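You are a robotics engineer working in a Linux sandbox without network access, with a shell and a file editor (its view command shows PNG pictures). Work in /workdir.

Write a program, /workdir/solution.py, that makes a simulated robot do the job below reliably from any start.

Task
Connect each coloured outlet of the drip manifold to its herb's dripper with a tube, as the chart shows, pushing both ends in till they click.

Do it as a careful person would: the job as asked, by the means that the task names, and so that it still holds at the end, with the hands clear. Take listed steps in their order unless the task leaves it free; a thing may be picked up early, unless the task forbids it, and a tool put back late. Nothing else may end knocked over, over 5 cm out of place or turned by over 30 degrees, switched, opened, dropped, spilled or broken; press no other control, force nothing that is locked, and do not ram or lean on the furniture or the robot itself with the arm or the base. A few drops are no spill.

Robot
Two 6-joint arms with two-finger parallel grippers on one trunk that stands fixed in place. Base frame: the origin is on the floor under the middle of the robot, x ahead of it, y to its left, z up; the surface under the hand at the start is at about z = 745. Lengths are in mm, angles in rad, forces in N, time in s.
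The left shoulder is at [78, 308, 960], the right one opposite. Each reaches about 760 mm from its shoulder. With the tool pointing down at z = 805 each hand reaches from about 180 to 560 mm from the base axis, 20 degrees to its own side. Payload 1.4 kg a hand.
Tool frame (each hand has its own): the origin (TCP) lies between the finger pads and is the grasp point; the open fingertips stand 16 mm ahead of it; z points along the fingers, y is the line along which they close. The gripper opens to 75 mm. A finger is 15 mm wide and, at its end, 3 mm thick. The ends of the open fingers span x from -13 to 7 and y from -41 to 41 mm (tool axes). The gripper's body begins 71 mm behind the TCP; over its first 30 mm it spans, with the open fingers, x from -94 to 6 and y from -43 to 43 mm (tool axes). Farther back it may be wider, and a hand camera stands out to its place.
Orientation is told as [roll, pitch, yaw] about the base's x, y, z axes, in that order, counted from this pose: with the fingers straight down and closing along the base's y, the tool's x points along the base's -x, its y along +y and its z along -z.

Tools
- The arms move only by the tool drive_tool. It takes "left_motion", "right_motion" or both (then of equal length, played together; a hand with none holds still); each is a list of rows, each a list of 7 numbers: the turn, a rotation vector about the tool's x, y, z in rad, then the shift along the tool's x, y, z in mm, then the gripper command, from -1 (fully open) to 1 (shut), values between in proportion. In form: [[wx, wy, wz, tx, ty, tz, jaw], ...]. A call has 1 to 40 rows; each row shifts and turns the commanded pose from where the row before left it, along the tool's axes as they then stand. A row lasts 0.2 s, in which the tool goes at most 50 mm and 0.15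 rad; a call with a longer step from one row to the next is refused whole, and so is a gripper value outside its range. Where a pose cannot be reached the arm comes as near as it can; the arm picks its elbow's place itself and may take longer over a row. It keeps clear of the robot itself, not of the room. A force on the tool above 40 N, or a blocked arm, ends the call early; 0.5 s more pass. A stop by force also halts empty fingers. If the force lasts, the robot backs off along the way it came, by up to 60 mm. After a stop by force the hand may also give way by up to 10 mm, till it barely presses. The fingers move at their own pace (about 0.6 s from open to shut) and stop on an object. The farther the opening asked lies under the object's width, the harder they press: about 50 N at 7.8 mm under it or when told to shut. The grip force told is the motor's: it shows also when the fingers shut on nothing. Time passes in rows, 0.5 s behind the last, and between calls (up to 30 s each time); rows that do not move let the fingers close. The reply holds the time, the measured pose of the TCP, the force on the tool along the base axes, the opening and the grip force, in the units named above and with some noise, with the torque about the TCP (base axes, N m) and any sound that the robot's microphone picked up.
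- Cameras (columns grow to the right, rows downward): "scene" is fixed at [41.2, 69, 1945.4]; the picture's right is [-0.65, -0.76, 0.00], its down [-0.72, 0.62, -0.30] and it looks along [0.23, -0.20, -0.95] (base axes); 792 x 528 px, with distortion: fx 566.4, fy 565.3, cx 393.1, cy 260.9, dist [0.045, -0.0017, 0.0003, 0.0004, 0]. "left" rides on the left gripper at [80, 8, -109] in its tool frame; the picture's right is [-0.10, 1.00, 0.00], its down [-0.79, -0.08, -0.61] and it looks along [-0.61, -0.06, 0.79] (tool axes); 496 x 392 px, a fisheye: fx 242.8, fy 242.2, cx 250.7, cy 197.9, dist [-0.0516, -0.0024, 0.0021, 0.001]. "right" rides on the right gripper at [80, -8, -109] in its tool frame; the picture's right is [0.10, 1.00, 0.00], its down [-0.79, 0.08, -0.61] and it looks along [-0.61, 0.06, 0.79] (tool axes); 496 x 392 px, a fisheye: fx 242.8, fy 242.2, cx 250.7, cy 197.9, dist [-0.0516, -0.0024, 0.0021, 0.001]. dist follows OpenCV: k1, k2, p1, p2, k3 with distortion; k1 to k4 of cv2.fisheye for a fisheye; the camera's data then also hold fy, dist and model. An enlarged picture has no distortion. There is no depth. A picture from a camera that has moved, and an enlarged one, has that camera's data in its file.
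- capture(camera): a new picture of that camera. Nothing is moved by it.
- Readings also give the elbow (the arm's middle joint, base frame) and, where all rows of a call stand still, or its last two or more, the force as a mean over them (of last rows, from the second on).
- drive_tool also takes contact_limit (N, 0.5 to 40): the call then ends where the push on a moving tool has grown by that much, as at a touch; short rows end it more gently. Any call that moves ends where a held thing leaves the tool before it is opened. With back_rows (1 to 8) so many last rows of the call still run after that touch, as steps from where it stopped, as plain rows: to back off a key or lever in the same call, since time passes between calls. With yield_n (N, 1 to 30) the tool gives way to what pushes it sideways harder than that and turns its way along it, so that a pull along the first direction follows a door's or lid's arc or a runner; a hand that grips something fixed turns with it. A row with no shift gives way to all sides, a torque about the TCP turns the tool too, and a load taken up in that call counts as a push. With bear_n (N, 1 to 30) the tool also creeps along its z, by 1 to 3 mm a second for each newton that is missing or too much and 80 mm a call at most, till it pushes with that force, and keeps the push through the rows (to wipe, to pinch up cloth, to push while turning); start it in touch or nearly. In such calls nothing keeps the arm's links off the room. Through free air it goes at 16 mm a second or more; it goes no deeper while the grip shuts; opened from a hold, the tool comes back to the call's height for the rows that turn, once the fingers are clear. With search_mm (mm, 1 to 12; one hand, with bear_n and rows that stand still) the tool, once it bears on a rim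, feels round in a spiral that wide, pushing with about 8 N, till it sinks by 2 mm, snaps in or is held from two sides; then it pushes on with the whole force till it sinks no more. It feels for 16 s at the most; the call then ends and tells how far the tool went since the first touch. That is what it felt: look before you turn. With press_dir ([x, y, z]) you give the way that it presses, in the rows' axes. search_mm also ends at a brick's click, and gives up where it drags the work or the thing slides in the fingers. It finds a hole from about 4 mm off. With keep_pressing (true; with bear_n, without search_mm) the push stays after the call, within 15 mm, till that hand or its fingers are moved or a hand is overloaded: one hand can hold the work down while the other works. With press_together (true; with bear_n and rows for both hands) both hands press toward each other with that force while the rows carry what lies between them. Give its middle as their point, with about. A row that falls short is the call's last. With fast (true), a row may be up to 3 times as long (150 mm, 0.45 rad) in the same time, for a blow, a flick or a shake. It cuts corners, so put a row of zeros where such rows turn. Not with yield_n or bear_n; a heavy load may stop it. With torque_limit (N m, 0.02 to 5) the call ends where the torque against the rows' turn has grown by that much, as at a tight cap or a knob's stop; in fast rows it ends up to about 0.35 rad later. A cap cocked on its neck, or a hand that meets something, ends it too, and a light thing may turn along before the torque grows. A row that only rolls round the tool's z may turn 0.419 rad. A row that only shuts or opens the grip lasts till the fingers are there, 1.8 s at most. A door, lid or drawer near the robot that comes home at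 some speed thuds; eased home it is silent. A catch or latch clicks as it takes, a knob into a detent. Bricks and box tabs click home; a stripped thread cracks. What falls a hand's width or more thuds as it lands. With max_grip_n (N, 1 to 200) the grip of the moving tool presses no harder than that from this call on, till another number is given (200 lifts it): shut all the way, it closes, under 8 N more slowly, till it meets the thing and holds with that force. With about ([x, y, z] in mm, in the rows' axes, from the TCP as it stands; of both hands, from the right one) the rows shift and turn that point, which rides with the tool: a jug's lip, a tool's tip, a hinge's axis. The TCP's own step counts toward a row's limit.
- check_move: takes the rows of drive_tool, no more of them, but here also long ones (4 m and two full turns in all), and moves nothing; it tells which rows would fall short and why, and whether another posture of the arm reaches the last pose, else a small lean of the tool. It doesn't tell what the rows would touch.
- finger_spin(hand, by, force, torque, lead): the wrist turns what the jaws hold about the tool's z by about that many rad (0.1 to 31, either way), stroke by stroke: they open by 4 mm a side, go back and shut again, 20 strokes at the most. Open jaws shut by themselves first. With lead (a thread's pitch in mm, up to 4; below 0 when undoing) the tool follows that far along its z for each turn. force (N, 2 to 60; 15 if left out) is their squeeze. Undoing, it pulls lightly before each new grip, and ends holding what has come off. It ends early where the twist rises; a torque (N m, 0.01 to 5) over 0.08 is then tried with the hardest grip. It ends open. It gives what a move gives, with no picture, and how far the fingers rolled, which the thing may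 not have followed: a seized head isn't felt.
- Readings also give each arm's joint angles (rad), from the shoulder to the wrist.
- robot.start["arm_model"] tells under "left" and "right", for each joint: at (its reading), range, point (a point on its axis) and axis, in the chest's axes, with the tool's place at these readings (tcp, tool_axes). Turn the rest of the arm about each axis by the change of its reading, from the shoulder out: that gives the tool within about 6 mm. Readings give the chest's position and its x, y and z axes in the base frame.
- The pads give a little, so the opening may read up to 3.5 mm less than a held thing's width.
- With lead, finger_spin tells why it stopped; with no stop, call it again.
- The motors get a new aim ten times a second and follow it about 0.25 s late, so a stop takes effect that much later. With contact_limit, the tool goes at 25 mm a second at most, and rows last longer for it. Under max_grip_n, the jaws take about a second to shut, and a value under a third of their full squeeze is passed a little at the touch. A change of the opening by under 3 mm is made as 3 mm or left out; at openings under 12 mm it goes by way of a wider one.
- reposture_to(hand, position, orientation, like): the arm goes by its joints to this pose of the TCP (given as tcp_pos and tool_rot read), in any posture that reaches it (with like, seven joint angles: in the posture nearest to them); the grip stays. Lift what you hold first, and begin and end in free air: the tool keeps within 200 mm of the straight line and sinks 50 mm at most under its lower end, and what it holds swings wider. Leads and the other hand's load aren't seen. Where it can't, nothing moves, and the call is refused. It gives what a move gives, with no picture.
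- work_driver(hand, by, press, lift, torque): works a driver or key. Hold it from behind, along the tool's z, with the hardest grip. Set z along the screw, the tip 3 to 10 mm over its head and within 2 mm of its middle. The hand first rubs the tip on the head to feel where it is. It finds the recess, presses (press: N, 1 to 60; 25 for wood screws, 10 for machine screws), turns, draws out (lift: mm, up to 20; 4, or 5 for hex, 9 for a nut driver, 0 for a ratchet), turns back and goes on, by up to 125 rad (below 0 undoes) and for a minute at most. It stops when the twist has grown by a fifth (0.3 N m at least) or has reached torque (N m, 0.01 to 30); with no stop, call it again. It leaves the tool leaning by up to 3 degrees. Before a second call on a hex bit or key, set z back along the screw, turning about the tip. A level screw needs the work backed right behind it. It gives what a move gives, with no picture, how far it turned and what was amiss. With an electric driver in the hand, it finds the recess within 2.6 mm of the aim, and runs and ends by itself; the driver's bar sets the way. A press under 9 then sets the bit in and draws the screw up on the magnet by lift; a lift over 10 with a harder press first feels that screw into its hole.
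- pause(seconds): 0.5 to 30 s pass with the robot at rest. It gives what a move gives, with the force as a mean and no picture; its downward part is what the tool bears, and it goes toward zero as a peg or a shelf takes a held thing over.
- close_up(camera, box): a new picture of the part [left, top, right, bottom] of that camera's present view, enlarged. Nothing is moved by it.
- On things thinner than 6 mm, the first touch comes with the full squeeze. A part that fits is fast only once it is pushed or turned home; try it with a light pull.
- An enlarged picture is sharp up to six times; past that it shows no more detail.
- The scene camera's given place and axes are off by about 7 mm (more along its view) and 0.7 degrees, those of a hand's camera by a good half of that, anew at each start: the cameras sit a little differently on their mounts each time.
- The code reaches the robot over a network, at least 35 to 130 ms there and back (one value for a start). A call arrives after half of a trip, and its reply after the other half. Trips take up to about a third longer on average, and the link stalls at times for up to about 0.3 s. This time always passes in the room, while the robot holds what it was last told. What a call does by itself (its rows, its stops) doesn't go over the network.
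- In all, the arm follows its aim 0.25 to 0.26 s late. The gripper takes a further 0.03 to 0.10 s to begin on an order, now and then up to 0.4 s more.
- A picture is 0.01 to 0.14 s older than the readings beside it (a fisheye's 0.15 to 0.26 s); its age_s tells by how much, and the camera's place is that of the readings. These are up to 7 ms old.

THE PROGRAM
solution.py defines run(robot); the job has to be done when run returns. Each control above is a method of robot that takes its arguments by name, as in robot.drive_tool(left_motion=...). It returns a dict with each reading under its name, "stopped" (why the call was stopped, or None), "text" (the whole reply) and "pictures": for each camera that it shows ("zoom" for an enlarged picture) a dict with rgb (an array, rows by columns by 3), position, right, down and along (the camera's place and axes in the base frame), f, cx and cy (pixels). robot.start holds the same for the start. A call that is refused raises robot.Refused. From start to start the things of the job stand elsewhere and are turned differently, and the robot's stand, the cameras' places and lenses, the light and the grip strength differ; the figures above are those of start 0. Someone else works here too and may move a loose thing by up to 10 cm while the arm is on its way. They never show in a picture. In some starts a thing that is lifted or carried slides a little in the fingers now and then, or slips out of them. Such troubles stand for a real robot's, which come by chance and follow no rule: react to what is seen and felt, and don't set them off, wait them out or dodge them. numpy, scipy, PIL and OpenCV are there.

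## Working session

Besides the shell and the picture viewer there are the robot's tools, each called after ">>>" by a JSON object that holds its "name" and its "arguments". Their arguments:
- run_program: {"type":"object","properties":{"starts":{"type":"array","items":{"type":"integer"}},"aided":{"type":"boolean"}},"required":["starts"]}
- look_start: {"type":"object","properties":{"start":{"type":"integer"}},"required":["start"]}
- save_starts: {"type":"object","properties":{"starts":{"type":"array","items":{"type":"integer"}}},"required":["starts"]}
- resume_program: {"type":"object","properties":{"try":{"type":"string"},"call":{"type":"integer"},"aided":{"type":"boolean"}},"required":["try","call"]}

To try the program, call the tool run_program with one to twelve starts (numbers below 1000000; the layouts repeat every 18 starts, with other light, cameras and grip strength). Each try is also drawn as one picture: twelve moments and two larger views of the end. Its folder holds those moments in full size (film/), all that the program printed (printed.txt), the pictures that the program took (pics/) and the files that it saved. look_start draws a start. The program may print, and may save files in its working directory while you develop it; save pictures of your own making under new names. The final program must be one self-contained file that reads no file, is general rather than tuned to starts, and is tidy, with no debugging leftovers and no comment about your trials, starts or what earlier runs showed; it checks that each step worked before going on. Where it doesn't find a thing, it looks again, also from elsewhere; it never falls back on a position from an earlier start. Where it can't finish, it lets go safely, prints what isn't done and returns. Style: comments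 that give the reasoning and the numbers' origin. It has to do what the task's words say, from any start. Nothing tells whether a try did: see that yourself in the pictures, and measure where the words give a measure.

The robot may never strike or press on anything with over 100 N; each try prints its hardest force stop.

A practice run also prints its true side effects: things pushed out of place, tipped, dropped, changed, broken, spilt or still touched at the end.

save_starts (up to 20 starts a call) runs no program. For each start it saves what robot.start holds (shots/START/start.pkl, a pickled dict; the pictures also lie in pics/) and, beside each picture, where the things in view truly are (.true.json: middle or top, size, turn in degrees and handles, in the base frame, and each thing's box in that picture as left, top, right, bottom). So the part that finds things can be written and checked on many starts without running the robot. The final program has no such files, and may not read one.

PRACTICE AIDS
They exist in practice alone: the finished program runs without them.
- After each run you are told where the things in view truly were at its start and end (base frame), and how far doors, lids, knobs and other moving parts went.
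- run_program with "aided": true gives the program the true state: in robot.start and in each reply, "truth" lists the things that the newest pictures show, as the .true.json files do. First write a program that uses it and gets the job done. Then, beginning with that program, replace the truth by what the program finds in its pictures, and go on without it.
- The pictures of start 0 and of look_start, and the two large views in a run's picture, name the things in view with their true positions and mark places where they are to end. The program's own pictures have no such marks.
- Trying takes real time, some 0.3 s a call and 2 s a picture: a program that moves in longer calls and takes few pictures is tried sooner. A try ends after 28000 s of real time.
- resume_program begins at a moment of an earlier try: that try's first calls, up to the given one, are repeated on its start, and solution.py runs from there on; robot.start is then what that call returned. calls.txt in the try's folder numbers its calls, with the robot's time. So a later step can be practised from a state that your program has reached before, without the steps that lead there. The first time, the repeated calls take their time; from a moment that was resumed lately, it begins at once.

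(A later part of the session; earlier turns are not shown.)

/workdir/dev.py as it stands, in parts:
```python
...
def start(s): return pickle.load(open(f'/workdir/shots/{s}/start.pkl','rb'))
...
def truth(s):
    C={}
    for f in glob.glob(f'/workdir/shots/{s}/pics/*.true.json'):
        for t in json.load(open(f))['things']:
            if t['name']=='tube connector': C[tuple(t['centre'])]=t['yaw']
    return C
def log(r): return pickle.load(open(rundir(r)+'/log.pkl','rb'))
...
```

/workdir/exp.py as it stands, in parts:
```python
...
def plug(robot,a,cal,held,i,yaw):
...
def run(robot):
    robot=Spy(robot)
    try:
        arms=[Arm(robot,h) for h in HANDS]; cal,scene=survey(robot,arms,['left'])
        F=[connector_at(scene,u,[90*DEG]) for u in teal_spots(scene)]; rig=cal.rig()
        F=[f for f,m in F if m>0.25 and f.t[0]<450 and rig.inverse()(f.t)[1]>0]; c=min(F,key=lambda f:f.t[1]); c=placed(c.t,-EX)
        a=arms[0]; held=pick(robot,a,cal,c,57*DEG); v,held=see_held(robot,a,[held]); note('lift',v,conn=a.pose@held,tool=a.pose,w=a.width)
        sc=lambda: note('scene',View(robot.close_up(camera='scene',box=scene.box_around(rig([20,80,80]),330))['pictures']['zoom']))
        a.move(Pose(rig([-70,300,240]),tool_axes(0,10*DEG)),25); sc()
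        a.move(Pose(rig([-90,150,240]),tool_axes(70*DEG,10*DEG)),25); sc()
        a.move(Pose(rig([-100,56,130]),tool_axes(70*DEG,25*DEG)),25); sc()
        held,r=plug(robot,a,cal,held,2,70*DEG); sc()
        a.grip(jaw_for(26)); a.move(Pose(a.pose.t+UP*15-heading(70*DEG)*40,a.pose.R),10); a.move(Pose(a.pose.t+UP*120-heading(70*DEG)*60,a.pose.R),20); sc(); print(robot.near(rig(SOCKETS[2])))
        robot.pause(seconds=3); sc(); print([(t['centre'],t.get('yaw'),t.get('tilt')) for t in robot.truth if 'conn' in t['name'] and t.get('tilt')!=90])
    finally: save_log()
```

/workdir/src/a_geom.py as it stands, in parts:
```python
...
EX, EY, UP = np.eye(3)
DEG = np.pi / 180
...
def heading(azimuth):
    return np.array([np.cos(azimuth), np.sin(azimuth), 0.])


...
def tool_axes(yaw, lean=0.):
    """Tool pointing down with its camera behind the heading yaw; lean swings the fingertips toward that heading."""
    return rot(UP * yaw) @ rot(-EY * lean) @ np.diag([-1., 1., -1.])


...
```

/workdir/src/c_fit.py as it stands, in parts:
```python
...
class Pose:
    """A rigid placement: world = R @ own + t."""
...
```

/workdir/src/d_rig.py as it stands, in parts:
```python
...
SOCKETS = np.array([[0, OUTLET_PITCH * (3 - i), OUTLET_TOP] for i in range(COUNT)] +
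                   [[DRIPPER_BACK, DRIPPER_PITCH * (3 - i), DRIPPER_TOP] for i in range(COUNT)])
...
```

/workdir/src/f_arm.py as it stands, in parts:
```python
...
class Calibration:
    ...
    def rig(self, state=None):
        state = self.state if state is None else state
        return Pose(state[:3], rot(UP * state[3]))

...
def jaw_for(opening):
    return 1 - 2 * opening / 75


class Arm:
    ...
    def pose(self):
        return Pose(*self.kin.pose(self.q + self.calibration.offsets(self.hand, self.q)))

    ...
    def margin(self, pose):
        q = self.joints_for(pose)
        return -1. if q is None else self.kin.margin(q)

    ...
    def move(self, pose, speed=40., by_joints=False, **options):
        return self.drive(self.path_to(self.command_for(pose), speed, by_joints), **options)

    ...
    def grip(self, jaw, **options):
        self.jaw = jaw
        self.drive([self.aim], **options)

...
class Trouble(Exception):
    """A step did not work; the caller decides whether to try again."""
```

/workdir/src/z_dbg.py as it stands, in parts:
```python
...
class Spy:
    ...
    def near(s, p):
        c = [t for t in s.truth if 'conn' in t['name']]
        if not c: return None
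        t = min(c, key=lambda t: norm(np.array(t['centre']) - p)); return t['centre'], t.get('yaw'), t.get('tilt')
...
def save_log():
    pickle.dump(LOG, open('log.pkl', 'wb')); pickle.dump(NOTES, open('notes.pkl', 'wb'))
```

```bash
cd /workdir; cat src/f_arm.py src/z_dbg.py; cat dev.py sn.py
```

```text
# ---------------------------------------------------------------- calibration

class Calibration:
    """Kalman filter for where the rig stands and for what each arm's readings miss.

    The readings come from the motors, so each joint has an unknown offset, the shoulder sags with reach, and the
    camera sits a little off its mount. Every picture of the rig tells the camera's true pose and so improves these.
    """
    PER_ARM = 13

    def __init__(self, rig):
        self.state = np.r_[rig.t, azimuth_of(rig.R[:, 0]), np.zeros(2 * self.PER_ARM)]
        # Doubts as the data sheet gives them: scene camera about 20 mm at the table, tool 2 to 6 degrees over six
        # joints, camera mount 4 mm and 0.4 degrees.
        arm = np.r_[[1.6 * DEG] * 6, [3.5] * 3, [0.4 * DEG] * 3, 0.15 * DEG]
        self.cover = np.diag(np.r_[15, 15, 1, 1.5 * DEG, arm, arm] ** 2)

    def own(self, hand):
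        first = 4 + self.PER_ARM * HANDS.index(hand)
        return np.arange(first, first + self.PER_ARM)

    def rig(self, state=None):
        state = self.state if state is None else state
        return Pose(state[:3], rot(UP * state[3]))

    def offsets(self, hand, q, state=None):
        own = (self.state if state is None else state)[self.own(hand)]
        reach = UPPER_ARM * np.sin(q[1]) + FOREARM * np.sin(q[1] + q[2])
        return own[:6] + np.eye(6)[1] * (own[12] + 0.1 * DEG) * (reach - 300) / 100

    def camera(self, arm, q, state=None):
        own = (self.state if state is None else state)[self.own(arm.hand)]
        tool = Pose(*arm.kin.pose(q + self.offsets(arm.hand, q, state)))
        return tool @ arm.mount.nudged(own[6:12], arm.mount.t)

    def mismatch(self, arm, q, seen, state):
        """The nudge about the camera that takes its modelled pose in the rig's frame to the seen one."""
        model = self.rig(state).inverse() @ self.camera(arm, q, state)
        return np.r_[seen.t - model.t, rotvec(seen.R @ model.R.T)]

    def rates(self, arm, q, seen, state):
        now, rates = self.mismatch(arm, q, seen, state), np.zeros((6, len(state)))
        for i in np.r_[0:4, self.own(arm.hand)]:
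            rates[:, i] = (now - self.mismatch(arm, q, seen, state + 1e-4 * np.eye(len(state))[i])) / 1e-4
        return now, rates

    def doubt(self, arm):
        """How far off (mm, degrees) the camera's present pose relative to the rig may be."""
        _, rates = self.rates(arm, arm.q, self.rig().inverse() @ self.camera(arm, arm.q), self.state)
        variance = np.diag(rates @ self.cover @ rates.T)
        return np.sqrt(variance[:3].max()) + 1.5, np.sqrt(variance[3:].max()) / DEG + 0.4

    def learn(self, arm, seen, information):
        """Takes in one sighting of the camera's pose in the rig's frame; an implausible one is refused."""
        # Play in the gears leaves about 1 mm and 0.25 degrees that no offset explains.
        noise = np.linalg.inv(spread(1., 0.25)) + np.linalg.inv(information + spread(30, 10))
        state = self.state
        for _ in range(3):
            miss, rates = self.rates(arm, arm.q, seen, state)
            miss = miss + rates @ (state - self.state)
            weight = np.linalg.inv(rates @ self.cover @ rates.T + noise)
            gain = self.cover @ rates.T @ weight
            state = self.state + gain @ miss
        if miss @ weight @ miss > 40:
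            return False
        self.state, self.cover = state, self.cover - gain @ rates @ self.cover
        return True


# ---------------------------------------------------------------- moving an arm

# A joint rests about this far behind its command, held by friction (measured from command against reading).
FRICTION_LAG = np.array([0.12, 0.33, 0.33, 0.25, 0.25, 0.2]) * DEG
JAW_OPEN, JAW_SHUT = -1., 1.
PARKED = np.array([-1.45, -0.25, 1.75, 1.45, np.pi / 2, 0.])      # folded, hand high, turned out to its own side


def jaw_for(opening):
    return 1 - 2 * opening / 75


class Arm:
    """One arm and its camera. Poses given to it and told by it are true ones, by the calibration."""

    def __init__(self, robot, hand):
        self.robot, self.hand, self.kin = robot, hand, Kinematics(robot.start, hand)
        self.calibration, self.jaw, self.lag = None, JAW_OPEN, np.zeros(6)
        self.take_readings(robot.start)
        self.aim = self.read
        self.lens = View(robot.start['pictures'][hand])
        self.mount = self.read.inverse() @ Pose(self.lens.position, self.lens.axes)

    def take_readings(self, reply):
        tool = Rotation.from_euler('xyz', reply[self.hand + '_tool_rot']).as_matrix() @ tool_axes(0.)
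        self.read, self.reply = Pose(reply[self.hand + '_tcp_pos'], tool), reply
        q = self.kin.joints(self.read.t, self.read.R)
        self.q = np.array(reply[self.hand + '_joint angles'])[JOINTS] if q is None else q
        self.width, self.force = reply[self.hand + '_gripper_width'], np.array(reply[self.hand + '_wrist_force'])

    @property
    def pose(self):
        return Pose(*self.kin.pose(self.q + self.calibration.offsets(self.hand, self.q)))

    def joints_for(self, pose):
        """The readings at which the tool truly has this pose, or None."""
        q = self.kin.joints(pose.t, pose.R)
        return None if q is None else q - self.calibration.offsets(self.hand, q)

    def margin(self, pose):
        q = self.joints_for(pose)
        return -1. if q is None else self.kin.margin(q)

    def rows(self, path, jaw=None):
        steps = [a.inverse() @ b for a, b in zip([self.aim] + path, path)]
        return [[float(x) for x in (*rotvec(s.R), *s.t, self.jaw if jaw is None else jaw)] for s in steps]

    def drive(self, path, **options):
        """Runs through these commanded poses. True if nothing stopped the arm."""
        for first in range(0, len(path), 40):
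            part, before, q_before = path[first:first + 40], self.kin.joints(self.aim.t, self.aim.R), self.q
            reply = self.robot.drive_tool(**{self.hand + '_motion': self.rows(part)}, **options)
            self.take_readings(reply)
            stopped = bool(reply['stopped']) or any('out of reach' in key for key in reply)
            after = self.kin.joints(part[-1].t, part[-1].R)
            if stopped or 'bear_n' in options:                   # the robot then goes on from where the tool is
                self.aim, self.lag = self.read, np.zeros(6)
                return not stopped
            if before is not None and after is not None:
                self.lag = np.clip(self.lag + after - before - (self.q - q_before), -FRICTION_LAG, FRICTION_LAG)
            self.aim = part[-1]
        return True

    def path_to(self, goal, speed, by_joints=False):
        """Commanded poses up to goal, at most speed mm apart, in a straight line or with evenly turning joints."""
        start, turn = self.aim, rotvec(self.aim.R.T @ goal.R)
        first, last = self.kin.joints(start.t, start.R), self.kin.joints(goal.t, goal.R)
        if by_joints and first is not None and last is not None:
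            at = lambda s: Pose(*self.kin.pose(first + s * (last - first)))
        else:
            at = lambda s: Pose(start.t + s * (goal.t - start.t), start.R @ rot(s * turn))
        probe = [at(s) for s in np.linspace(0, 1, 9)]
        steps = [a.inverse() @ b for a, b in zip(probe, probe[1:])]
        count = int(8.4 * max(max(norm(s.t) / speed, norm(rotvec(s.R)) / 0.14) for s in steps)) + 1
        return [at(s) for s in np.arange(1, count + 1) / count] + [goal]     # the last row lets the arm come to rest

    def command_for(self, pose):
        """The command that brings the tool to rest at pose: each joint is led by its friction lag."""
        q, now = self.joints_for(pose), self.kin.joints(self.aim.t, self.aim.R)
        if q is None:
            raise Trouble('a pose is out of reach')
        way = q - self.q
        lead = np.where(np.abs(way) > 0.06 * DEG, np.sign(way) * FRICTION_LAG, self.lag)
        if now is not None and np.abs(way).max() < 8 * DEG:      # nearby, the same sag holds as here
            q = q + np.clip(now - self.q - self.lag, -1.5 * DEG, 1.5 * DEG)
        return Pose(*self.kin.pose(q + lead))

    def move(self, pose, speed=40., by_joints=False, **options):
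        return self.drive(self.path_to(self.command_for(pose), speed, by_joints), **options)

    def settle(self, pose, within=1., speed=20.):
        """Moves there and corrects what friction leaves over."""
        for _ in range(3):
            if not self.move(pose, speed):
                return False
            if norm(self.pose.t - pose.t) < within:
                break
        return True

    def grip(self, jaw, **options):
        self.jaw = jaw
        self.drive([self.aim], **options)

    def true_view(self, picture):
        view = View(picture)
        told = Pose(*self.kin.pose(self.q)) @ self.mount
        true = self.calibration.camera(self, self.q) @ told.inverse() @ Pose(view.position, view.axes)
        view.position, view.axes = true.t, true.R
        return view

    def look(self):
        return self.true_view(self.robot.capture(camera=self.hand)['pictures'][self.hand])

    def look_closely(self, points, border):
        """An enlarged picture of these points with border mm around them."""
        camera = self.calibration.camera(self, self.q)
        self.lens.position, self.lens.axes = camera.t, camera.R
        box = self.lens.box_around(points, border)
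        return self.true_view(self.robot.close_up(camera=self.hand, box=box)['pictures']['zoom'])

    def sight_rig(self, view):
        """Finds the rig in this picture and learns from it. Returns the rig's pose in the picture's frame, or None."""
        found = locate_rig(view, self.calibration.rig(), *self.calibration.doubt(self), hidden=self.hides())
        if found is None:
            return None
        rig, _, information = found
        seen = rig.inverse() @ Pose(view.position, view.axes)
        if not self.calibration.learn(self, seen, information):
            return None
        camera = self.calibration.camera(self, self.q)
        view.position, view.axes = camera.t, camera.R
        return camera @ seen.inverse()

    def hides(self):
        """A test of which points this hand's own fingers or body hide from its camera."""
        to_tool, half = self.pose.inverse(), self.width / 2

        def hidden(view, points):
            eye = to_tool(view.position)
            rays = to_tool(points) - eye
            share = (FINGER_FRONT - eye[0]) / np.minimum(rays[..., 0], -1e-6)      # where a ray passes the fingers
            y, z = np.abs(eye[1] + share * rays[..., 1]), eye[2] + share * rays[..., 2]
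            thickness = np.interp(z, [-55, -42, -10, 16], [27, 24, 10, 3])
            return (z < -55) | ((z < FINGER_TIP) & (y > half - 0.5) & (y < half + thickness))
        return hidden


FINGER_FRONT, FINGER_TIP = 5., 16.5          # the fingers' side toward the camera (x) and their ends (z)


class Trouble(Exception):
    """A step did not work; the caller decides whether to try again."""

import pickle, time as _time
np.set_printoptions(precision=1, suppress=True, linewidth=200)
LOG = []; NOTES = []
class Spy:
    def __init__(s, robot, pics=False):
        s._r = robot; s.start = robot.start; s.Refused = robot.Refused; s._pics = pics; s.truth = []; s.n = 0; s.t = 0
        LOG.append(('start', {}, dict(robot.start)))
    def __getattr__(s, name):
        def f(**k):
            r = getattr(s._r, name)(**k); s.n += 1; s.t = r.get('time', s.t)
            if 'truth' in r: s.truth = r['truth']
            LOG.append((name, k, {a: b for a, b in r.items() if s._pics or a != 'pictures'}))
            odd = [f'{a}={b}' for a, b in r.items() if (a == 'stopped' and b) or not (a.startswith(('left_', 'right_', 'chest')) or a in ('stopped', 'text', 'pictures', 'time', 'truth') or 'allow a turn' in a)]
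            odd = [o for o in odd if not o.startswith(('taken', 'stopped in row')) and 'times; it has' not in o]
            if odd and name != 'check_move': print('     #', s.n, str(odd)[:260])
            return r
        return f
    def near(s, p):
        c = [t for t in s.truth if 'conn' in t['name']]
        if not c: return None
        t = min(c, key=lambda t: norm(np.array(t['centre']) - p)); return t['centre'], t.get('yaw'), t.get('tilt')
def note(tag, view, **k):
    d = dict(view.__dict__); d.pop('soft'); d['rgb'] = cv2.imencode('.png', view.rgb)[1]
    NOTES.append((tag, len(LOG) - 1, d, {a: ((b.t, b.R) if isinstance(b, Pose) else b) for a, b in k.items()}))
def save_log():
    pickle.dump(LOG, open('log.pkl', 'wb')); pickle.dump(NOTES, open('notes.pkl', 'wb'))
import sys,glob,json,pickle,time,os
for _f in sorted(glob.glob('/workdir/src/[a-y]_*.py')): exec(compile(open(_f).read(),_f,'exec'))
np.set_printoptions(precision=2, suppress=True, linewidth=170)
from mont import mont
def start(s): return pickle.load(open(f'/workdir/shots/{s}/start.pkl','rb'))
def rundir(r):
    if r=='last': return sorted(glob.glob('/workdir/runs/*'))[-1]
    r=str(r); a,_,b=r.partition(':'); return sorted(glob.glob(f'/workdir/runs/{int(a):03d}_start{b or chr(42)}'))[0]
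def loadpic(f):
    c=json.load(open(f[:-4]+'.json'))
    for k in ('position','right','down','along','dist'):
        if k in c: c[k]=np.array(c[k],float)
    c['rgb']=np.array(Image.open(f).convert('RGB')); return c
def pic(r,n,cam=''): return loadpic(glob.glob(f'{rundir(r)}/pics/{n:03d}_{cam}*.png')[0])
def truth(s):
    C={}
    for f in glob.glob(f'/workdir/shots/{s}/pics/*.true.json'):
        for t in json.load(open(f))['things']:
            if t['name']=='tube connector': C[tuple(t['centre'])]=t['yaw']
    return C
def log(r): return pickle.load(open(rundir(r)+'/log.pkl','rb'))
def rpy2R(r): return Rotation.from_euler('xyz', r).as_matrix() @ np.diag([-1.,1,-1])
def draw(v, things, s=2):
    im = cv2.resize(v.rgb, None, fx=s, fy=s, interpolation=cv2.INTER_CUBIC)
    for X, col in things:
        for u in v.project(X).reshape(-1,2):
            if np.all(np.abs(u)<3000): cv2.circle(im, (int(round((u[0] + .5) * s * 4 - 2)), int(round((u[1] + .5) * s * 4 - 2))), 4, col, -1, cv2.LINE_AA, 2)
    return im
def notes(r):
    out=[]
    for tag,n,d,k in pickle.load(open(rundir(r)+'/notes.pkl','rb')):
        v=View.__new__(View); v.__dict__=dict(d); v.rgb=cv2.imdecode(d['rgb'],1); v.soft=cv2.GaussianBlur(v.rgb.astype(np.float32),(0,0),0.7)
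        out.append((tag,n,v,{a:(Pose(*b) if isinstance(b,tuple) and len(b)==2 and np.shape(b[1])==(3,3) else b) for a,b in k.items()}))
    return out
def show_note(nt,s=1):
    tag,n,v,k=nt; th=[]
    if k.get('conn') is not None: th+=[(g[0][g[2]>0],(255,0,255)) for g in connector_outline()(v,k['conn'])]+[(k['conn']([[0,0,10]]),(255,255,0))]
    if k.get('rig') is not None: X=rig_outline(range(14))(v,k['rig'])[0][0]; th.append((X[v.shows(X)],(0,255,0)))
    if k.get('tool') is not None: th.append((k['tool']([[5,sg*k.get('w',13)/2,z] for sg in(-1,1) for z in(16,8,0)]),(255,128,0)))
    im=draw(v,th,s); cv2.putText(im,f'{n} {tag}',(4,22),0,0.8,(255,255,0),2); return im
# python sn.py RUN COLS WIDTH [tag | a-b | n ...]
exec(open('/workdir/dev.py').read())
N=notes(sys.argv[1]); sel=sys.argv[4:]
def want(nt):
    for s in sel:
        if s.isdigit():
            if nt[1]==int(s): return True
        elif s[0].isdigit() and '-' in s:
            a,b=map(int,s.split('-'))
            if a<=nt[1]<=b: return True
        elif s==nt[0]: return True
    return not sel
mont([show_note(n) for n in N if want(n)],'/workdir/v/a.png',int(sys.argv[2]),int(sys.argv[3]))
```

View /workdir/start0/pics/000_scene.png

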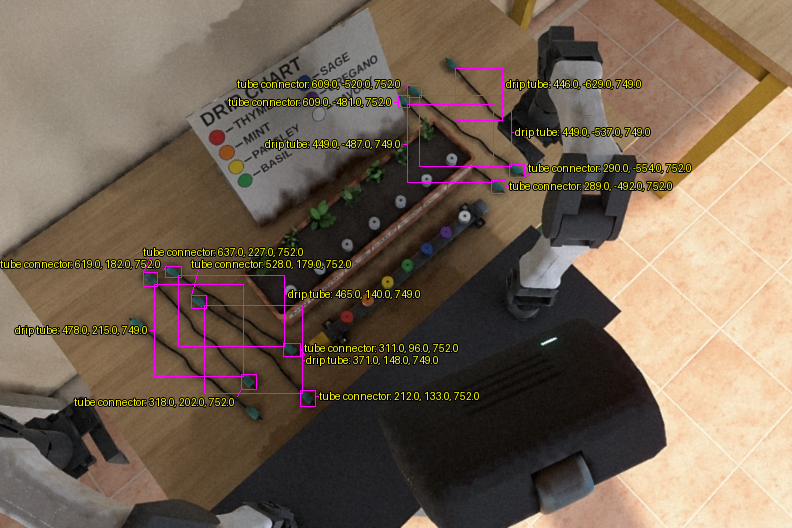

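```bash
cd /workdir; ls runs; cat mont.py mk.sh; ls runs/016*; python - <<'E'
exec(open('/workdir/dev.py').read())
s=start(0)
print(json.dumps(s['arm_model']['left'])[:1500] if not isinstance(s['arm_model']['left']['range'],np.ndarray) else s['arm_model']['left'])
for i in range(18):
    C=truth(i); print(i,len(C),[(int(c[0]),int(c[1]),int(y)) for c,y in sorted(C.items(),key=lambda t:-t[0][1])])
E
```

```text
002_start6
003_start6
004_start6
005_start6
006_start6
007_start6
008_start6
009_start6
010_start6
011_start6
012_start6
013_start0
013_start13
014_start6
015_start6
016_start6
import sys,glob
from PIL import Image, ImageDraw
def mont(fs,out,cols=3,w=528):
    ims=[Image.open(f).convert('RGB') if isinstance(f,str) else Image.fromarray(f) for f in fs]
    ims=[im.resize((w,int(im.size[1]*w/im.size[0])),Image.LANCZOS) for im in ims]
    h=max(i.size[1] for i in ims); rows=(len(ims)+cols-1)//cols
    o=Image.new('RGB',(w*cols,h*rows))
    for i,(im,f) in enumerate(zip(ims,fs)):
        if isinstance(f,str): ImageDraw.Draw(im).text((3,3),f.split('/')[-1],fill=(255,255,0))
        o.paste(im,((i%cols)*w,(i//cols)*h))
    o.save(out)
if __name__=='__main__':
    run=sys.argv[1]; R=sorted(glob.glob('/workdir/runs/*'))[-1] if run=='last' else glob.glob(f'/workdir/runs/{run}*')[0]
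    cols=int(sys.argv[2]); w=int(sys.argv[3]); sel=sys.argv[4:]
    fs=sorted(glob.glob(R+'/pics/*.png'))
    if sel:
        o=[]
        for s in sel:
            if '-' in s: a,b=map(int,s.split('-')); o+=[f for f in fs if a<=int(f.split('/')[-1].split('_')[0])<=b]
            elif s.isdigit(): o+=[f for f in fs if int(f.split('/')[-1].split('_')[0])==int(s)]
            else: o+=[f for f in fs if s in f.split('/')[-1]]
        fs=o
    else: fs=fs[3:]
    mont(fs,'/workdir/v/a.png',cols,w)
cd /workdir; cat src/[a-y]_*.py src/z_dbg.py exp.py > solution.py; python -m py_compile solution.py
calls.txt
film
film.png
log.pkl
notes.pkl
pics
printed.txt
solution.py
{"at": [-0.41609, 0.10891, 0.0, 1.5399, 1.48685, 1.58616, -0.41609], "range": [[-2.58309, 3.01942], [-1.53589, 2.05949], [0.0, 0.0], [0.03491, 3.05433], [-1.53589, 1.53589], [0.03491, 3.10669], [-2.05949, 2.05949]], "point": [[60.0, 300.0, -40.9], [78.3, 308.1, 0.0], [78.3, 308.1, 0.0], [104.6, 319.7, 262.4], [332.3, 420.3, 303.1], [368.8, 436.4, 229.4], [332.6, 421.0, 193.8]], "axis": [[0.0, 0.0, -1.0], [-0.4041, 0.9147, 0.0], [0.0, 0.0, 0.0], [-0.4041, 0.9147, 0.0], [-0.4041, 0.9147, 0.0], [0.9147, 0.4041, 0.0058], [0.0009, -0.0164, 0.9999]], "slides": [false, false, false, false, false, false, false], "tcp": [288.5, 423.2, 62.9], "tool_axes": [[-1.0, 0.0, 0.0009], [0.0, 0.9999, 0.0164], [-0.0009, 0.0164, -0.9999]]}
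0 10 [(637, 227, -85), (318, 202, -85), (619, 182, -75), (528, 179, -77), (212, 133, -85), (311, 96, -74), (609, -481, -88), (289, -492, -88), (609, -520, -84), (290, -554, -84)]
1 10 [(523, 281, 106), (306, 235, -94), (626, 227, -88), (213, 202, 101), (534, 164, -85), (215, 137, -85), (235, -429, -95), (554, -455, -95), (594, -496, -89), (274, -504, -89)]
2 10 [(273, 392, -93), (593, 378, -93), (666, 340, -87), (347, 324, -87), (262, 300, -94), (582, 278, -94), (272, -272, -95), (348, -294, -99), (591, -299, -95), (664, -346, -99)]
3 10 [(578, 207, -88), (258, 196, -88), (298, 158, -90), (618, 157, -90), (624, 120, -89), (304, 117, -89), (597, -499, -86), (278, -500, -92), (666, -511, -78), (353, -578, -78)]
4 10 [(670, 225, -84), (350, 209, -87), (359, 177, -98), (676, 136, -97), (336, 130, -100), (651, 76, -100), (618, -526, -89), (298, -529, -89), (378, -539, -100), (670, -663, -127)]
5 10 [(274, 197, -97), (592, 159, -97), (520, 144, -87), (200, 129, -84), (273, 105, -85), (592, 104, -94), (336, -476, -103), (650, -543, -100), (534, -555, -97), (216, -561, -80)]
6 10 [(685, 430, -89), (365, 424, -90), (305, 415, -92), (625, 407, -92), (638, 367, -89), (318, 360, -89), (396, -226, -94), (716, -240, -93), (402, -322, -91), (723, -326, -91)]
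7 10 [(612, 211, -76), (530, 170, -73), (301, 137, -77), (615, 124, -77), (217, 118, -91), (302, 54, -77), (322, -543, -102), (215, -599, -92), (635, -608, -102), (535, -613, -93)]
8 10 [(259, 483, -105), (280, 360, -90), (600, 359, -90), (311, 328, -92), (530, 325, -133), (631, 319, -92), (271, -274, -105), (390, -326, -84), (709, -338, -97), (580, -358, -105)]
9 10 [(217, 238, -90), (538, 238, -90), (210, 206, -91), (530, 200, -91), (603, 174, -84), (284, 140, -84), (248, -416, -104), (564, -457, -92), (261, -513, -91), (581, -517, -91)]
10 10 [(604, 393, -87), (284, 376, -87), (359, 365, -95), (678, 339, -95), (376, 328, -105), (686, 245, -105), (263, -276, -94), (582, -298, -94), (324, -367, -90), (644, -370, -91)]
11 10 [(551, 298, -89), (231, 291, -89), (576, 216, -89), (256, 211, -89), (500, 190, -89), (180, 183, -89), (532, -351, 108), (258, -381, -119), (220, -418, 97), (557, -482, -98)]
12 10 [(614, 370, -83), (296, 333, -83), (408, 319, 81), (617, 297, -85), (297, 294, -96), (711, 220, 65), (613, -318, -89), (293, -323, -89), (285, -363, -91), (605, -367, -91)]
13 10 [(384, 508, -97), (318, 471, -99), (702, 468, -97), (274, 366, -82), (610, 348, -127), (664, -208, -87), (344, -223, -87), (642, -261, -88), (322, -269, -88), (292, -342, -91)]
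14 10 [(179, 240, -90), (499, 240, -90), (247, 229, -93), (567, 210, -93), (236, 166, -92), (556, 154, -92), (611, -461, -90), (290, -462, -90), (488, -510, -71), (184, -608, -78)]
15 10 [(272, 398, -93), (592, 379, -93), (644, 343, -89), (324, 340, -89), (581, 313, -82), (264, 266, -82), (363, -299, -97), (622, -309, -83), (680, -342, -97), (305, -349, -83)]
16 10 [(612, 269, -84), (294, 231, -83), (544, 230, -76), (624, 204, -95), (231, 173, -87), (311, 165, -66), (260, -441, -93), (580, -458, -93), (638, -470, -87), (318, -489, -87)]
17 10 [(314, 246, -99), (234, 198, -90), (554, 195, -90), (299, 159, -91), (584, -428, -88), (264, -440, -88), (534, -503, -87), (215, -518, -87), (566, -557, -84), (248, -591, -84)]
```

```bash
cd /workdir; python - <<'E'
s=open('exp.py').read()
a=s.index("        a.move(Pose(rig([-70,300,240])"); b=s.index("    finally")
s=s[:a]+'''        Y=60*DEG
        a.move(Pose(rig([-70,300,240]),tool_axes(0,10*DEG)),25)
        a.move(Pose(rig([-60,220,240]),tool_axes(Y+15*DEG,10*DEG)),25); sc()
        a.move(Pose(rig([-30,150,130]),tool_axes(Y+15*DEG,25*DEG)),25); sc()
        held,r=plug(robot,a,cal,held,1,Y); sc()
        a.grip(jaw_for(26)); a.move(Pose(a.pose.t+UP*15-heading(Y)*40,a.pose.R),10); a.move(Pose(a.pose.t+UP*120-heading(Y)*60,a.pose.R),20); sc(); print(robot.near(rig(SOCKETS[1])))
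        robot.pause(seconds=3); sc(); print([(t['centre'],t.get('yaw'),t.get('tilt')) for t in robot.truth if 'conn' in t['name'] and t.get('tilt')!=90])
'''+s[b:]
open('exp.py','w').write(s)
s=open('src/f_arm.py').read()
s=s.replace("        if q is None:\n            raise Trouble('a pose is out of reach')","        if q is None or self.kin.margin(q) < 0:\n            raise Trouble('a pose is out of reach')")
open('src/f_arm.py','w').write(s)
E
sh mk.sh
```

```text
(no output)
```

>>> {"name": "run_program", "arguments": {"starts": [6], "aided": true}}

```text
start 6: the program crashed; ended at 97 s after 73 calls; force stops 0; side effects: none; picture: runs/017_start6/film.png
truly, at the start (base frame, mm): drip tube middle [478.0, 364.0, 749.0]; tube connector middle [318.0, 360.0, 752.0], turned -89.0 degrees; tube connector middle [638.0, 367.0, 752.0], turned -89.0 degrees; drip tube middle [556.0, -234.0, 749.0]; tube connector middle [396.0, -226.0, 752.0], turned -94.0 degrees; tube connector middle [716.0, -240.0, 752.0], turned -93.0 degrees; drip tube middle [465.0, 410.0, 749.0]; tube connector middle [305.0, 415.0, 752.0], turned -92.0 degrees; tube connector middle [625.0, 407.0, 752.0], turned -92.0 degrees; drip tube middle [562.0, -324.0, 749.0]; tube connector middle [402.0, -322.0, 752.0], turned -91.0 degrees; tube connector middle [723.0, -326.0, 752.0], turned -91.0 degrees; drip tube middle [525.0, 428.0, 749.0]; tube connector middle [365.0, 424.0, 752.0], turned -90.0 degrees; tube connector middle [685.0, 430.0, 752.0], turned -89.0 degrees; drip tube middle [518.0, -387.0, 749.0]
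truly, at the end (base frame, mm): drip tube middle [404.0, 263.0, 840.0]; tube connector middle [380.0, 161.0, 811.0], turned -25.0 degrees; tube connector middle [421.0, 389.0, 759.0], turned -5.0 degrees; drip tube middle [556.0, -234.0, 749.0]; tube connector middle [396.0, -226.0, 752.0], turned -94.0 degrees; tube connector middle [716.0, -240.0, 752.0], turned -93.0 degrees; drip tube middle [465.0, 411.0, 749.0]; tube connector middle [305.0, 415.0, 752.0], turned -91.0 degrees; tube connector middle [625.0, 407.0, 752.0], turned -91.0 degrees; drip tube middle [562.0, -324.0, 749.0]; tube connector middle [402.0, -322.0, 752.0], turned -91.0 degrees; tube connector middle [723.0, -326.0, 752.0], turned -91.0 degrees; drip tube middle [525.0, 428.0, 749.0]; tube connector middle [365.0, 424.0, 752.0], turned -90.0 degrees; tube connector middle [685.0, 430.0, 752.0], turned -89.0 degrees; drip tube middle [518.0, -387.0, 749.0]
lt 97.1 [313.  367.9 791.9] ([320.0, 362.0, 792.0], -89.0, 89)
  held slant 64.9 lat 0.9 face [10.1  0.8 17.6] q 0.83 tilt 25.3 [387.9 188.8 825.4] ([394.0, 184.0, 824.0], -23.0, 18)
  socket [-0.2  1.3  0.5] 0.87
  travel 19.5 19.5 8.5
  went -11.10125836351733 1.9852797161470335
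  held slant 43.7 lat -0.1 face [ 6.4  0.  23.8] q 0.69 tilt 4.8 [383.5 177.1 826.9] ([389.0, 170.0, 826.0], -23.0, 16)
  socket [-0.1  0.7  0.4] 0.87
  travel 10.6 22.8 9.2
  went -3.56205672974634 -1.0631349087639137
  held slant 52.5 lat 0.4 face [ 7.8  0.5 21.5] q 0.84 tilt 13.7 [374.7 178.7 823.8] ([382.0, 173.0, 823.0], -22.0, 12)
  socket [-1.   0.1 -0.2] 0.86
  travel 14.2 21.8 7.9
  went -7.459175163282632 0.3408489139324047
  held slant 50.0 lat 0.3 face [ 7.8  0.7 21.7] q 0.81 tilt 11.0 [379.8 177.5 827.1] ([386.0, 172.0, 825.0], -22.0, 10)
  socket [1.  0.4 0.2] 0.83
  held slant 50.0 lat 0.5 face [ 7.5  0.4 22.1] q 0.90 tilt 0.1 [373.8 168.9 824. ] ([380.0, 163.0, 822.0], -22.0, 1)
  socket [-0.8 -0.6  0.7] 0.86
  tip [0.8 1.5 5. ]
  held slant 50.0 lat 0.4 face [ 7.   0.4 22.2] q 0.90 tilt 0.4 [372.7 167.5 821.9] ([380.0, 162.0, 820.0], -22.0, 1)
  socket [-0.8 -0.5 -0. ] 0.81
  tip [0.7 0.6 2.9]
     # 70 ['stopped=stopped in row 3 (left hand): it sank and bears again, or is held from two sides; the commanded pose is now the measured one', 'the left tool went since the first touch=[-1.4, -1.9, -5.3]']
  pushed [ -1.1  -0.7 -10.3] [ 0.8 -0.1  0.5]
  held slant 50.7 lat 0.7 face [ 7.2  0.4 22. ] q 0.76 tilt 4.8 [372.4 167.1 812.7] ([379.0, 160.0, 811.0], -26.0, 6)
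  socket [0.  0.5 0.3] 0.75
  face [0.4 0.5 3.5]
Traceback (most recent call last):
  File "solution.py", line 954, in run
    a.grip(jaw_for(26)); a.move(Pose(a.pose.t+UP*15-heading(Y)*40,a.pose.R),10); a.move(Pose(a.pose.t+UP*120-heading(Y)*60,a.pose.R),20); sc(); print(robot.near(rig(SOCKETS[1])))
                         ~~~~~~^^^^^^^^^^^^^^^^^^^^^^^^^^^^^^^^^^^^^^^^^^^^^^^^
  File "solution.py", line 784, in move
    return self.drive(self.path_to(self.command_for(pose), speed, by_joints), **options)
                                   ~~~~~~~~~~~~~~~~^^^^^^
  File "solution.py", line 776, in command_for
    raise Trouble('a pose is out of reach')
<run_path>.Trouble: a pose is out of reach
```

```bash
cd /workdir; python sn.py last 4 400 both scene lift; python - <<'E'
exec(open('/workdir/dev.py').read())
L=log('last')
for i,(n,k,r) in enumerate(L):
    if i>=36 and n=='drive_tool': print(i,len(k['left_motion']),{a:b for a,b in k.items() if a!='left_motion'},r['left_tcp_pos'],r['left_wrist_force'],r['left_torque'],r['left_gripper_width'],r['left_gripper_force'])
print(L[70][2]['text'])
E
```

```text
36 3 {} [389.9, 176.7, 819.9] [1.3, 0.4, 0.2] [0.01, -0.02, -0.01] 12.9 52.8
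37 2 {} [393.8, 174.9, 822.4] [-0.6, -1.1, -0.5] [-0.05, 0.04, -0.03] 12.9 53.3
38 2 {} [391.4, 175.9, 821.7] [2.0, -0.8, -1.3] [0.01, -0.04, 0.0] 12.9 53.3
39 1 {'max_grip_n': 6} [391.2, 175.9, 821.8] [1.0, -1.1, -0.9] [0.0, 0.02, 0.01] 13.3 8.5
40 9 {} [384.5, 167.1, 823.6] [-0.6, 3.0, -1.2] [-0.02, -0.08, -0.01] 13.3 8.9
41 1 {'max_grip_n': 200} [384.6, 167.0, 823.6] [0.2, 4.1, -0.5] [0.01, 0.0, -0.04] 12.9 53.1
42 4 {} [385.0, 160.9, 838.6] [0.3, 0.0, -1.2] [0.01, -0.05, 0.06] 12.9 53.3
44 2 {} [383.6, 165.7, 835.6] [0.5, -1.6, 0.5] [-0.03, 0.05, 0.02] 12.9 53.0
45 2 {} [385.8, 167.4, 837.8] [-0.7, 0.7, -0.3] [0.0, 0.02, 0.01] 12.9 53.4
46 2 {} [384.0, 167.6, 834.6] [1.3, -1.1, -0.9] [-0.02, 0.01, -0.02] 12.9 53.3
47 3 {} [385.9, 168.9, 827.4] [-0.3, 0.2, 2.0] [0.01, 0.1, 0.0] 12.9 52.6
48 2 {} [385.7, 168.4, 826.6] [-0.4, 0.0, 1.0] [0.0, 0.09, -0.03] 12.9 52.7
49 2 {} [384.6, 170.7, 822.8] [-0.6, 0.1, -0.2] [0.01, 0.0, 0.01] 12.9 53.1
50 1 {'max_grip_n': 6} [383.8, 170.2, 821.6] [-0.6, 0.1, -0.1] [0.03, 0.0, -0.01] 13.3 9.2
51 6 {} [380.3, 166.7, 824.2] [-0.1, 3.4, 0.5] [-0.04, -0.04, -0.02] 13.3 8.5
52 1 {'max_grip_n': 200} [380.3, 166.5, 824.2] [0.7, 3.4, -0.5] [-0.01, -0.01, 0.03] 12.9 53.2
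53 4 {} [377.1, 163.0, 834.7] [-1.5, 2.1, -1.4] [-0.02, -0.05, -0.01] 12.9 53.9
55 2 {} [385.0, 169.3, 833.7] [-1.5, 0.3, -1.0] [0.02, 0.01, 0.03] 12.9 53.2
56 2 {} [387.8, 169.9, 835.5] [-0.5, -0.7, 1.4] [-0.03, 0.06, 0.04] 12.9 52.9
57 2 {} [388.6, 171.7, 835.5] [0.5, -1.6, -0.8] [-0.05, 0.02, 0.02] 12.9 52.7
58 3 {} [386.0, 172.1, 824.0] [-0.3, 0.0, 0.5] [-0.01, 0.0, -0.01] 12.9 53.6
59 1 {'max_grip_n': 6} [384.9, 172.5, 822.7] [0.3, 0.0, -0.2] [0.0, 0.01, 0.0] 13.3 7.9
60 7 {} [381.7, 165.7, 824.5] [-0.8, 3.3, -0.4] [-0.02, -0.02, 0.02] 13.3 8.5
61 1 {'max_grip_n': 200} [382.0, 165.5, 824.5] [1.1, 2.7, -0.3] [-0.04, -0.01, 0.01] 12.9 52.9
62 4 {} [382.5, 162.1, 838.0] [-0.1, -0.3, -1.1] [-0.03, -0.02, 0.01] 12.9 53.2
64 3 {} [374.0, 150.1, 831.1] [-0.5, 1.2, -0.2] [-0.04, 0.02, -0.01] 12.9 52.7
65 2 {} [371.8, 154.1, 830.5] [-0.4, 0.1, -0.2] [-0.03, 0.04, 0.01] 12.9 53.0
66 2 {} [373.4, 152.4, 831.2] [0.7, -0.7, -1.5] [-0.11, 0.06, 0.05] 12.9 52.8
68 2 {} [372.0, 150.6, 828.7] [0.2, 0.0, -0.3] [-0.01, 0.02, -0.03] 12.9 52.9
70 3 {'bear_n': 26, 'press_dir': [0.7647769274393387, 0.011568961624462476, 0.6441912840014019], 'search_mm': 4} [370.4, 150.3, 817.6] [0.8, -0.1, 0.5] [-0.01, 0.11, -0.01] 12.9 52.9
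73 1 {} [370.7, 149.6, 816.8] [-0.2, -1.0, 0.5] [0.08, 0.03, 0.0] 25.9 0.1
time: 96.1
left_tcp_pos: [370.4, 150.3, 817.6]
left_tool_rot: [-0.096, -0.911, 1.126]
left_wrist_force: [0.8, -0.1, 0.5]
left_mean force: [-3.21, -0.09, 8.86]
left_torque: [-0.01, 0.11, -0.01]
left_gripper_width: 12.9
left_gripper_force: 52.9
left_joint angles: [0.756, 0.578, 0.0, 1.897, 0.908, 2.463, 1.95]
left_elbow: [180.0, 186.9, 1181.1]
right_tcp_pos: [83.7, -497.4, 1048.8]
right_tool_rot: [0.0, -0.192, -1.45]
right_wrist_force: [0.0, -0.7, 0.1]
right_mean force: [0.18, -0.22, 0.07]
right_torque: [-0.03, 0.01, -0.01]
right_gripper_width: 75.1
right_gripper_force: 0.1
right_joint angles: [-1.452, -0.244, 0.0, 1.745, 1.449, 1.569, -0.002]
right_elbow: [55.0, -255.9, 1215.9]
left joints allow a turn about the tool's z of: [4.189, 0.0]
the left tool went since the first touch: [-1.4, -1.9, -5.3]
chest position: [0.1, 0.1, 960.0]
chest axes: [[1.0, 0.0, 0.0], [0.0, 1.0, 0.0], [0.0, 0.0, 1.0]]
stopped in row 3 (left hand): it sank and bears again, or is held from two sides; the commanded pose is now the measured one
```

View /workdir/v/a.png

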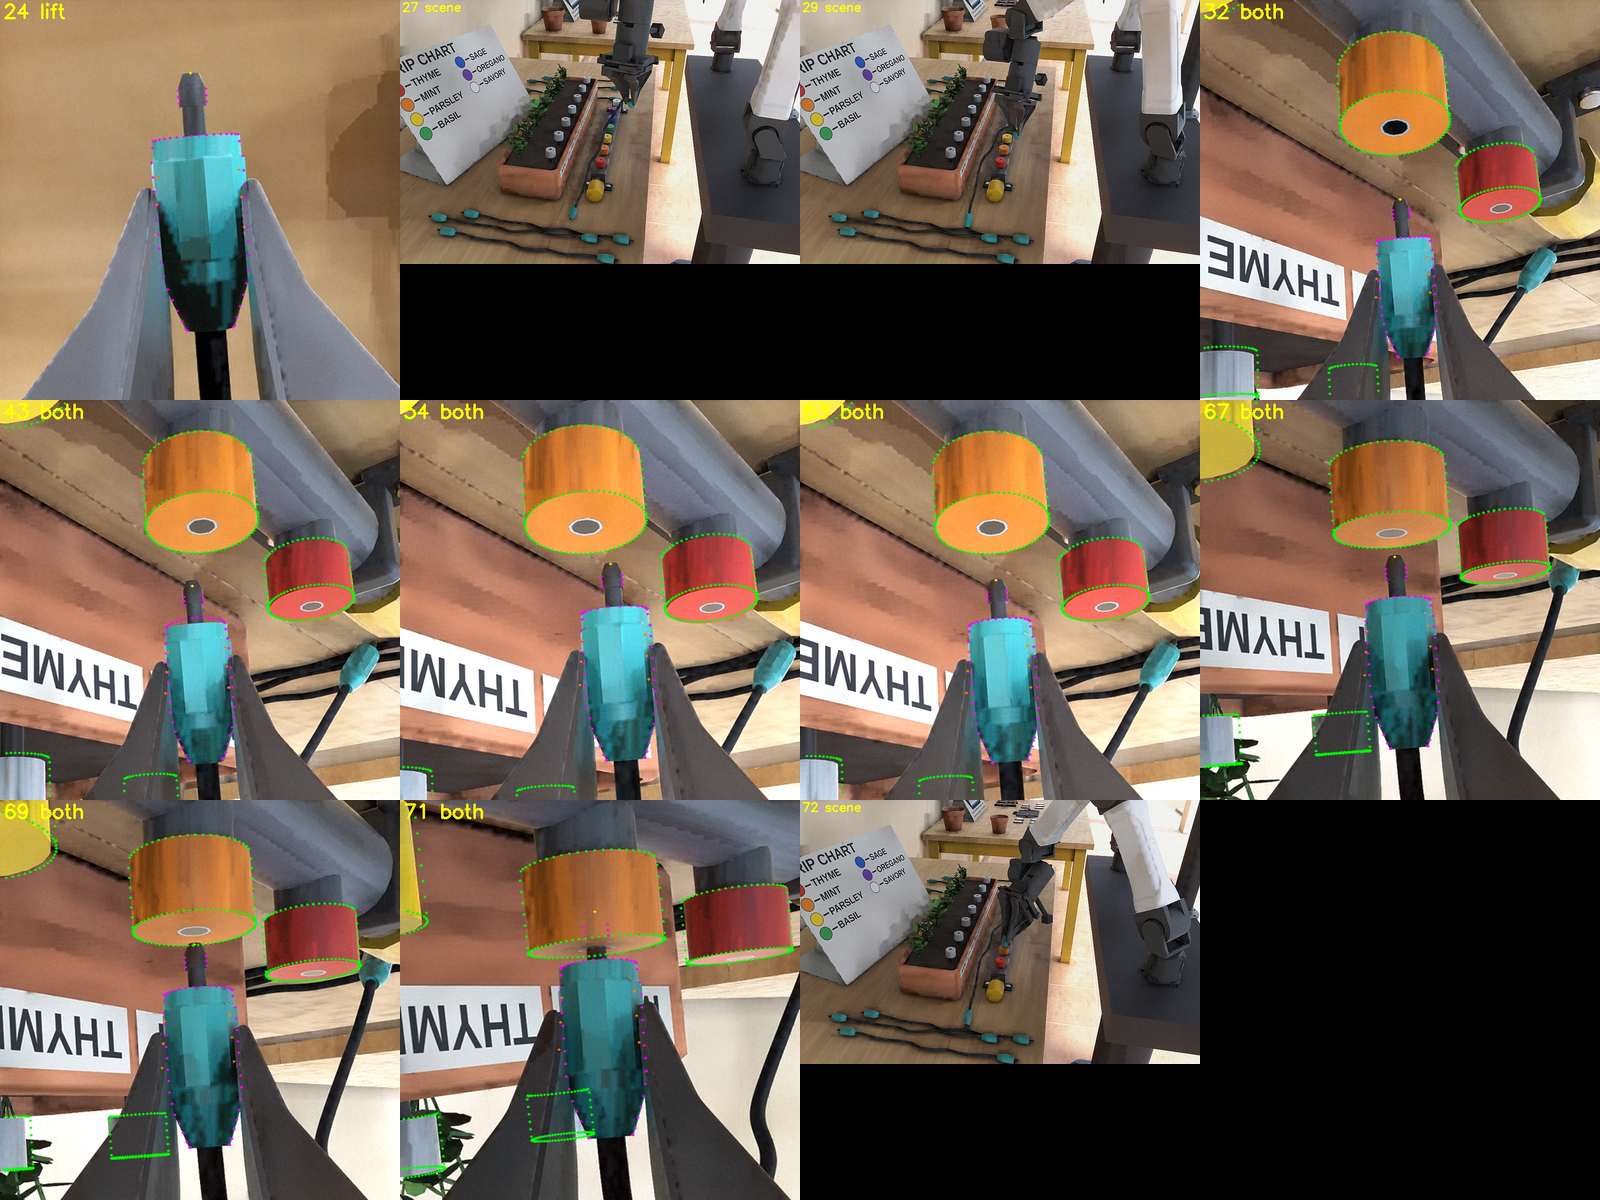

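```bash
cd /workdir; tail -8 runs/017_start6/calls.txt | cut -c1-200; cat > exp.py <<'E'
def run(robot):
    robot=Spy(robot)
    try:
        print(list(robot.start.keys()))
        d=np.array([0.765,0.012,0.644]); p0=None
        for k in range(12):
            r=robot.drive_tool(left_motion=[[0,0,0,*(d*2).tolist(),1]]*2+[[0,0,0,0,0,0,1]]*2)
            c=robot.close_up(camera='left',box=[170,120,330,280]) if k%3==2 else None
            print(4*(k+1),r['left_tcp_pos'],r['left_tool_rot'],r['left_wrist_force'],robot.near([379,160,811]))
            if r['stopped']: break
    finally: save_log()
E
sh mk.sh
```

```text
66 90.3 s drive_tool
67 90.4 s close_up
68 91.4 s drive_tool
69 91.5 s close_up
70 96.1 s drive_tool
71 96.2 s close_up
72 96.3 s close_up
73 97.3 s drive_tool
```

>>> {"name": "resume_program", "arguments": {"try": "017_start6", "call": 71, "aided": true}}

```text
start 6: the program ran to its end; ended at 113 s after 16 calls; force stops 0; side effects: drip tube a is still touched; picture: runs/018_start6/film.png
truly, at the start (base frame, mm): drip tube middle [478.0, 364.0, 749.0]; tube connector middle [318.0, 360.0, 752.0], turned -89.0 degrees; tube connector middle [638.0, 367.0, 752.0], turned -89.0 degrees; drip tube middle [556.0, -234.0, 749.0]; tube connector middle [396.0, -226.0, 752.0], turned -94.0 degrees; tube connector middle [716.0, -240.0, 752.0], turned -93.0 degrees; drip tube middle [465.0, 410.0, 749.0]; tube connector middle [305.0, 415.0, 752.0], turned -92.0 degrees; tube connector middle [625.0, 407.0, 752.0], turned -92.0 degrees; drip tube middle [562.0, -324.0, 749.0]; tube connector middle [402.0, -322.0, 752.0], turned -91.0 degrees; tube connector middle [723.0, -326.0, 752.0], turned -91.0 degrees; drip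 tube middle [525.0, 428.0, 749.0]; tube connector middle [365.0, 424.0, 752.0], turned -90.0 degrees; tube connector middle [685.0, 430.0, 752.0], turned -89.0 degrees; drip tube middle [518.0, -387.0, 749.0]
truly, at the end (base frame, mm): drip tube middle [405.0, 260.0, 838.0]; tube connector middle [380.0, 160.0, 811.0], turned -29.0 degrees; tube connector middle [421.0, 389.0, 759.0], turned -5.0 degrees; drip tube middle [556.0, -234.0, 749.0]; tube connector middle [396.0, -226.0, 752.0], turned -94.0 degrees; tube connector middle [716.0, -240.0, 752.0], turned -93.0 degrees; drip tube middle [465.0, 411.0, 749.0]; tube connector middle [305.0, 415.0, 752.0], turned -91.0 degrees; tube connector middle [625.0, 407.0, 752.0], turned -91.0 degrees; drip tube middle [562.0, -324.0, 749.0]; tube connector middle [402.0, -322.0, 752.0], turned -91.0 degrees; tube connector middle [723.0, -326.0, 752.0], turned -91.0 degrees; drip tube middle [525.0, 428.0, 749.0]; tube connector middle [365.0, 424.0, 752.0], turned -90.0 degrees; tube connector middle [685.0, 430.0, 752.0], turned -89.0 degrees; drip tube middle [518.0, -387.0, 749.0]
['stopped', 'text', 'time', 'left_tcp_pos', 'left_tool_rot', 'left_wrist_force', 'left_torque', 'left_gripper_width', 'left_gripper_force', 'left_joint angles', 'left_elbow', 'right_tcp_pos', 'right_tool_rot', 'right_wrist_force', 'right_torque', 'right_gripper_width', 'right_gripper_force', 'right_joint angles', 'right_elbow', 'chest position', 'chest axes', '4.10 times; it has an f, cx and cy of its own', 'truth', 'pictures', 'arm_model']
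4 [370.9, 149.8, 817.2] [-0.101, -0.909, 1.131] [-1.0, -1.4, 3.4] ([379.0, 160.0, 811.0], -26.0, 6)
8 [371.2, 149.6, 816.9] [-0.103, -0.909, 1.133] [-1.5, -0.7, 4.8] ([379.0, 160.0, 811.0], -26.0, 6)
12 [371.4, 149.5, 816.5] [-0.103, -0.909, 1.131] [-1.9, -0.1, 7.0] ([379.0, 160.0, 811.0], -26.0, 6)
16 [371.6, 149.7, 816.0] [-0.101, -0.911, 1.128] [-3.6, -1.3, 9.1] ([379.0, 160.0, 811.0], -26.0, 6)
20 [371.4, 149.7, 815.6] [-0.1, -0.918, 1.122] [-4.4, -0.9, 10.3] ([379.0, 160.0, 811.0], -26.0, 6)
24 [371.4, 149.6, 815.3] [-0.094, -0.927, 1.114] [-5.9, -1.6, 12.5] ([379.0, 160.0, 811.0], -27.0, 7)
28 [371.5, 149.6, 814.9] [-0.086, -0.932, 1.098] [-6.7, -2.2, 14.5] ([379.0, 160.0, 811.0], -27.0, 7)
32 [371.3, 149.7, 814.4] [-0.082, -0.939, 1.089] [-6.3, -1.5, 16.4] ([379.0, 160.0, 811.0], -27.0, 7)
36 [371.2, 150.0, 813.5] [-0.07, -0.956, 1.07] [-8.6, -2.8, 19.2] ([380.0, 160.0, 811.0], -28.0, 7)
40 [371.1, 150.1, 813.0] [-0.067, -0.962, 1.061] [-8.9, -2.5, 19.5] ([380.0, 160.0, 811.0], -28.0, 7)
44 [371.1, 150.2, 812.4] [-0.044, -0.974, 1.031] [-9.9, -3.7, 22.2] ([380.0, 160.0, 811.0], -28.0, 7)
48 [371.5, 150.3, 812.0] [-0.03, -0.986, 1.01] [-11.4, -4.1, 22.8] ([380.0, 160.0, 811.0], -29.0, 7)
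```

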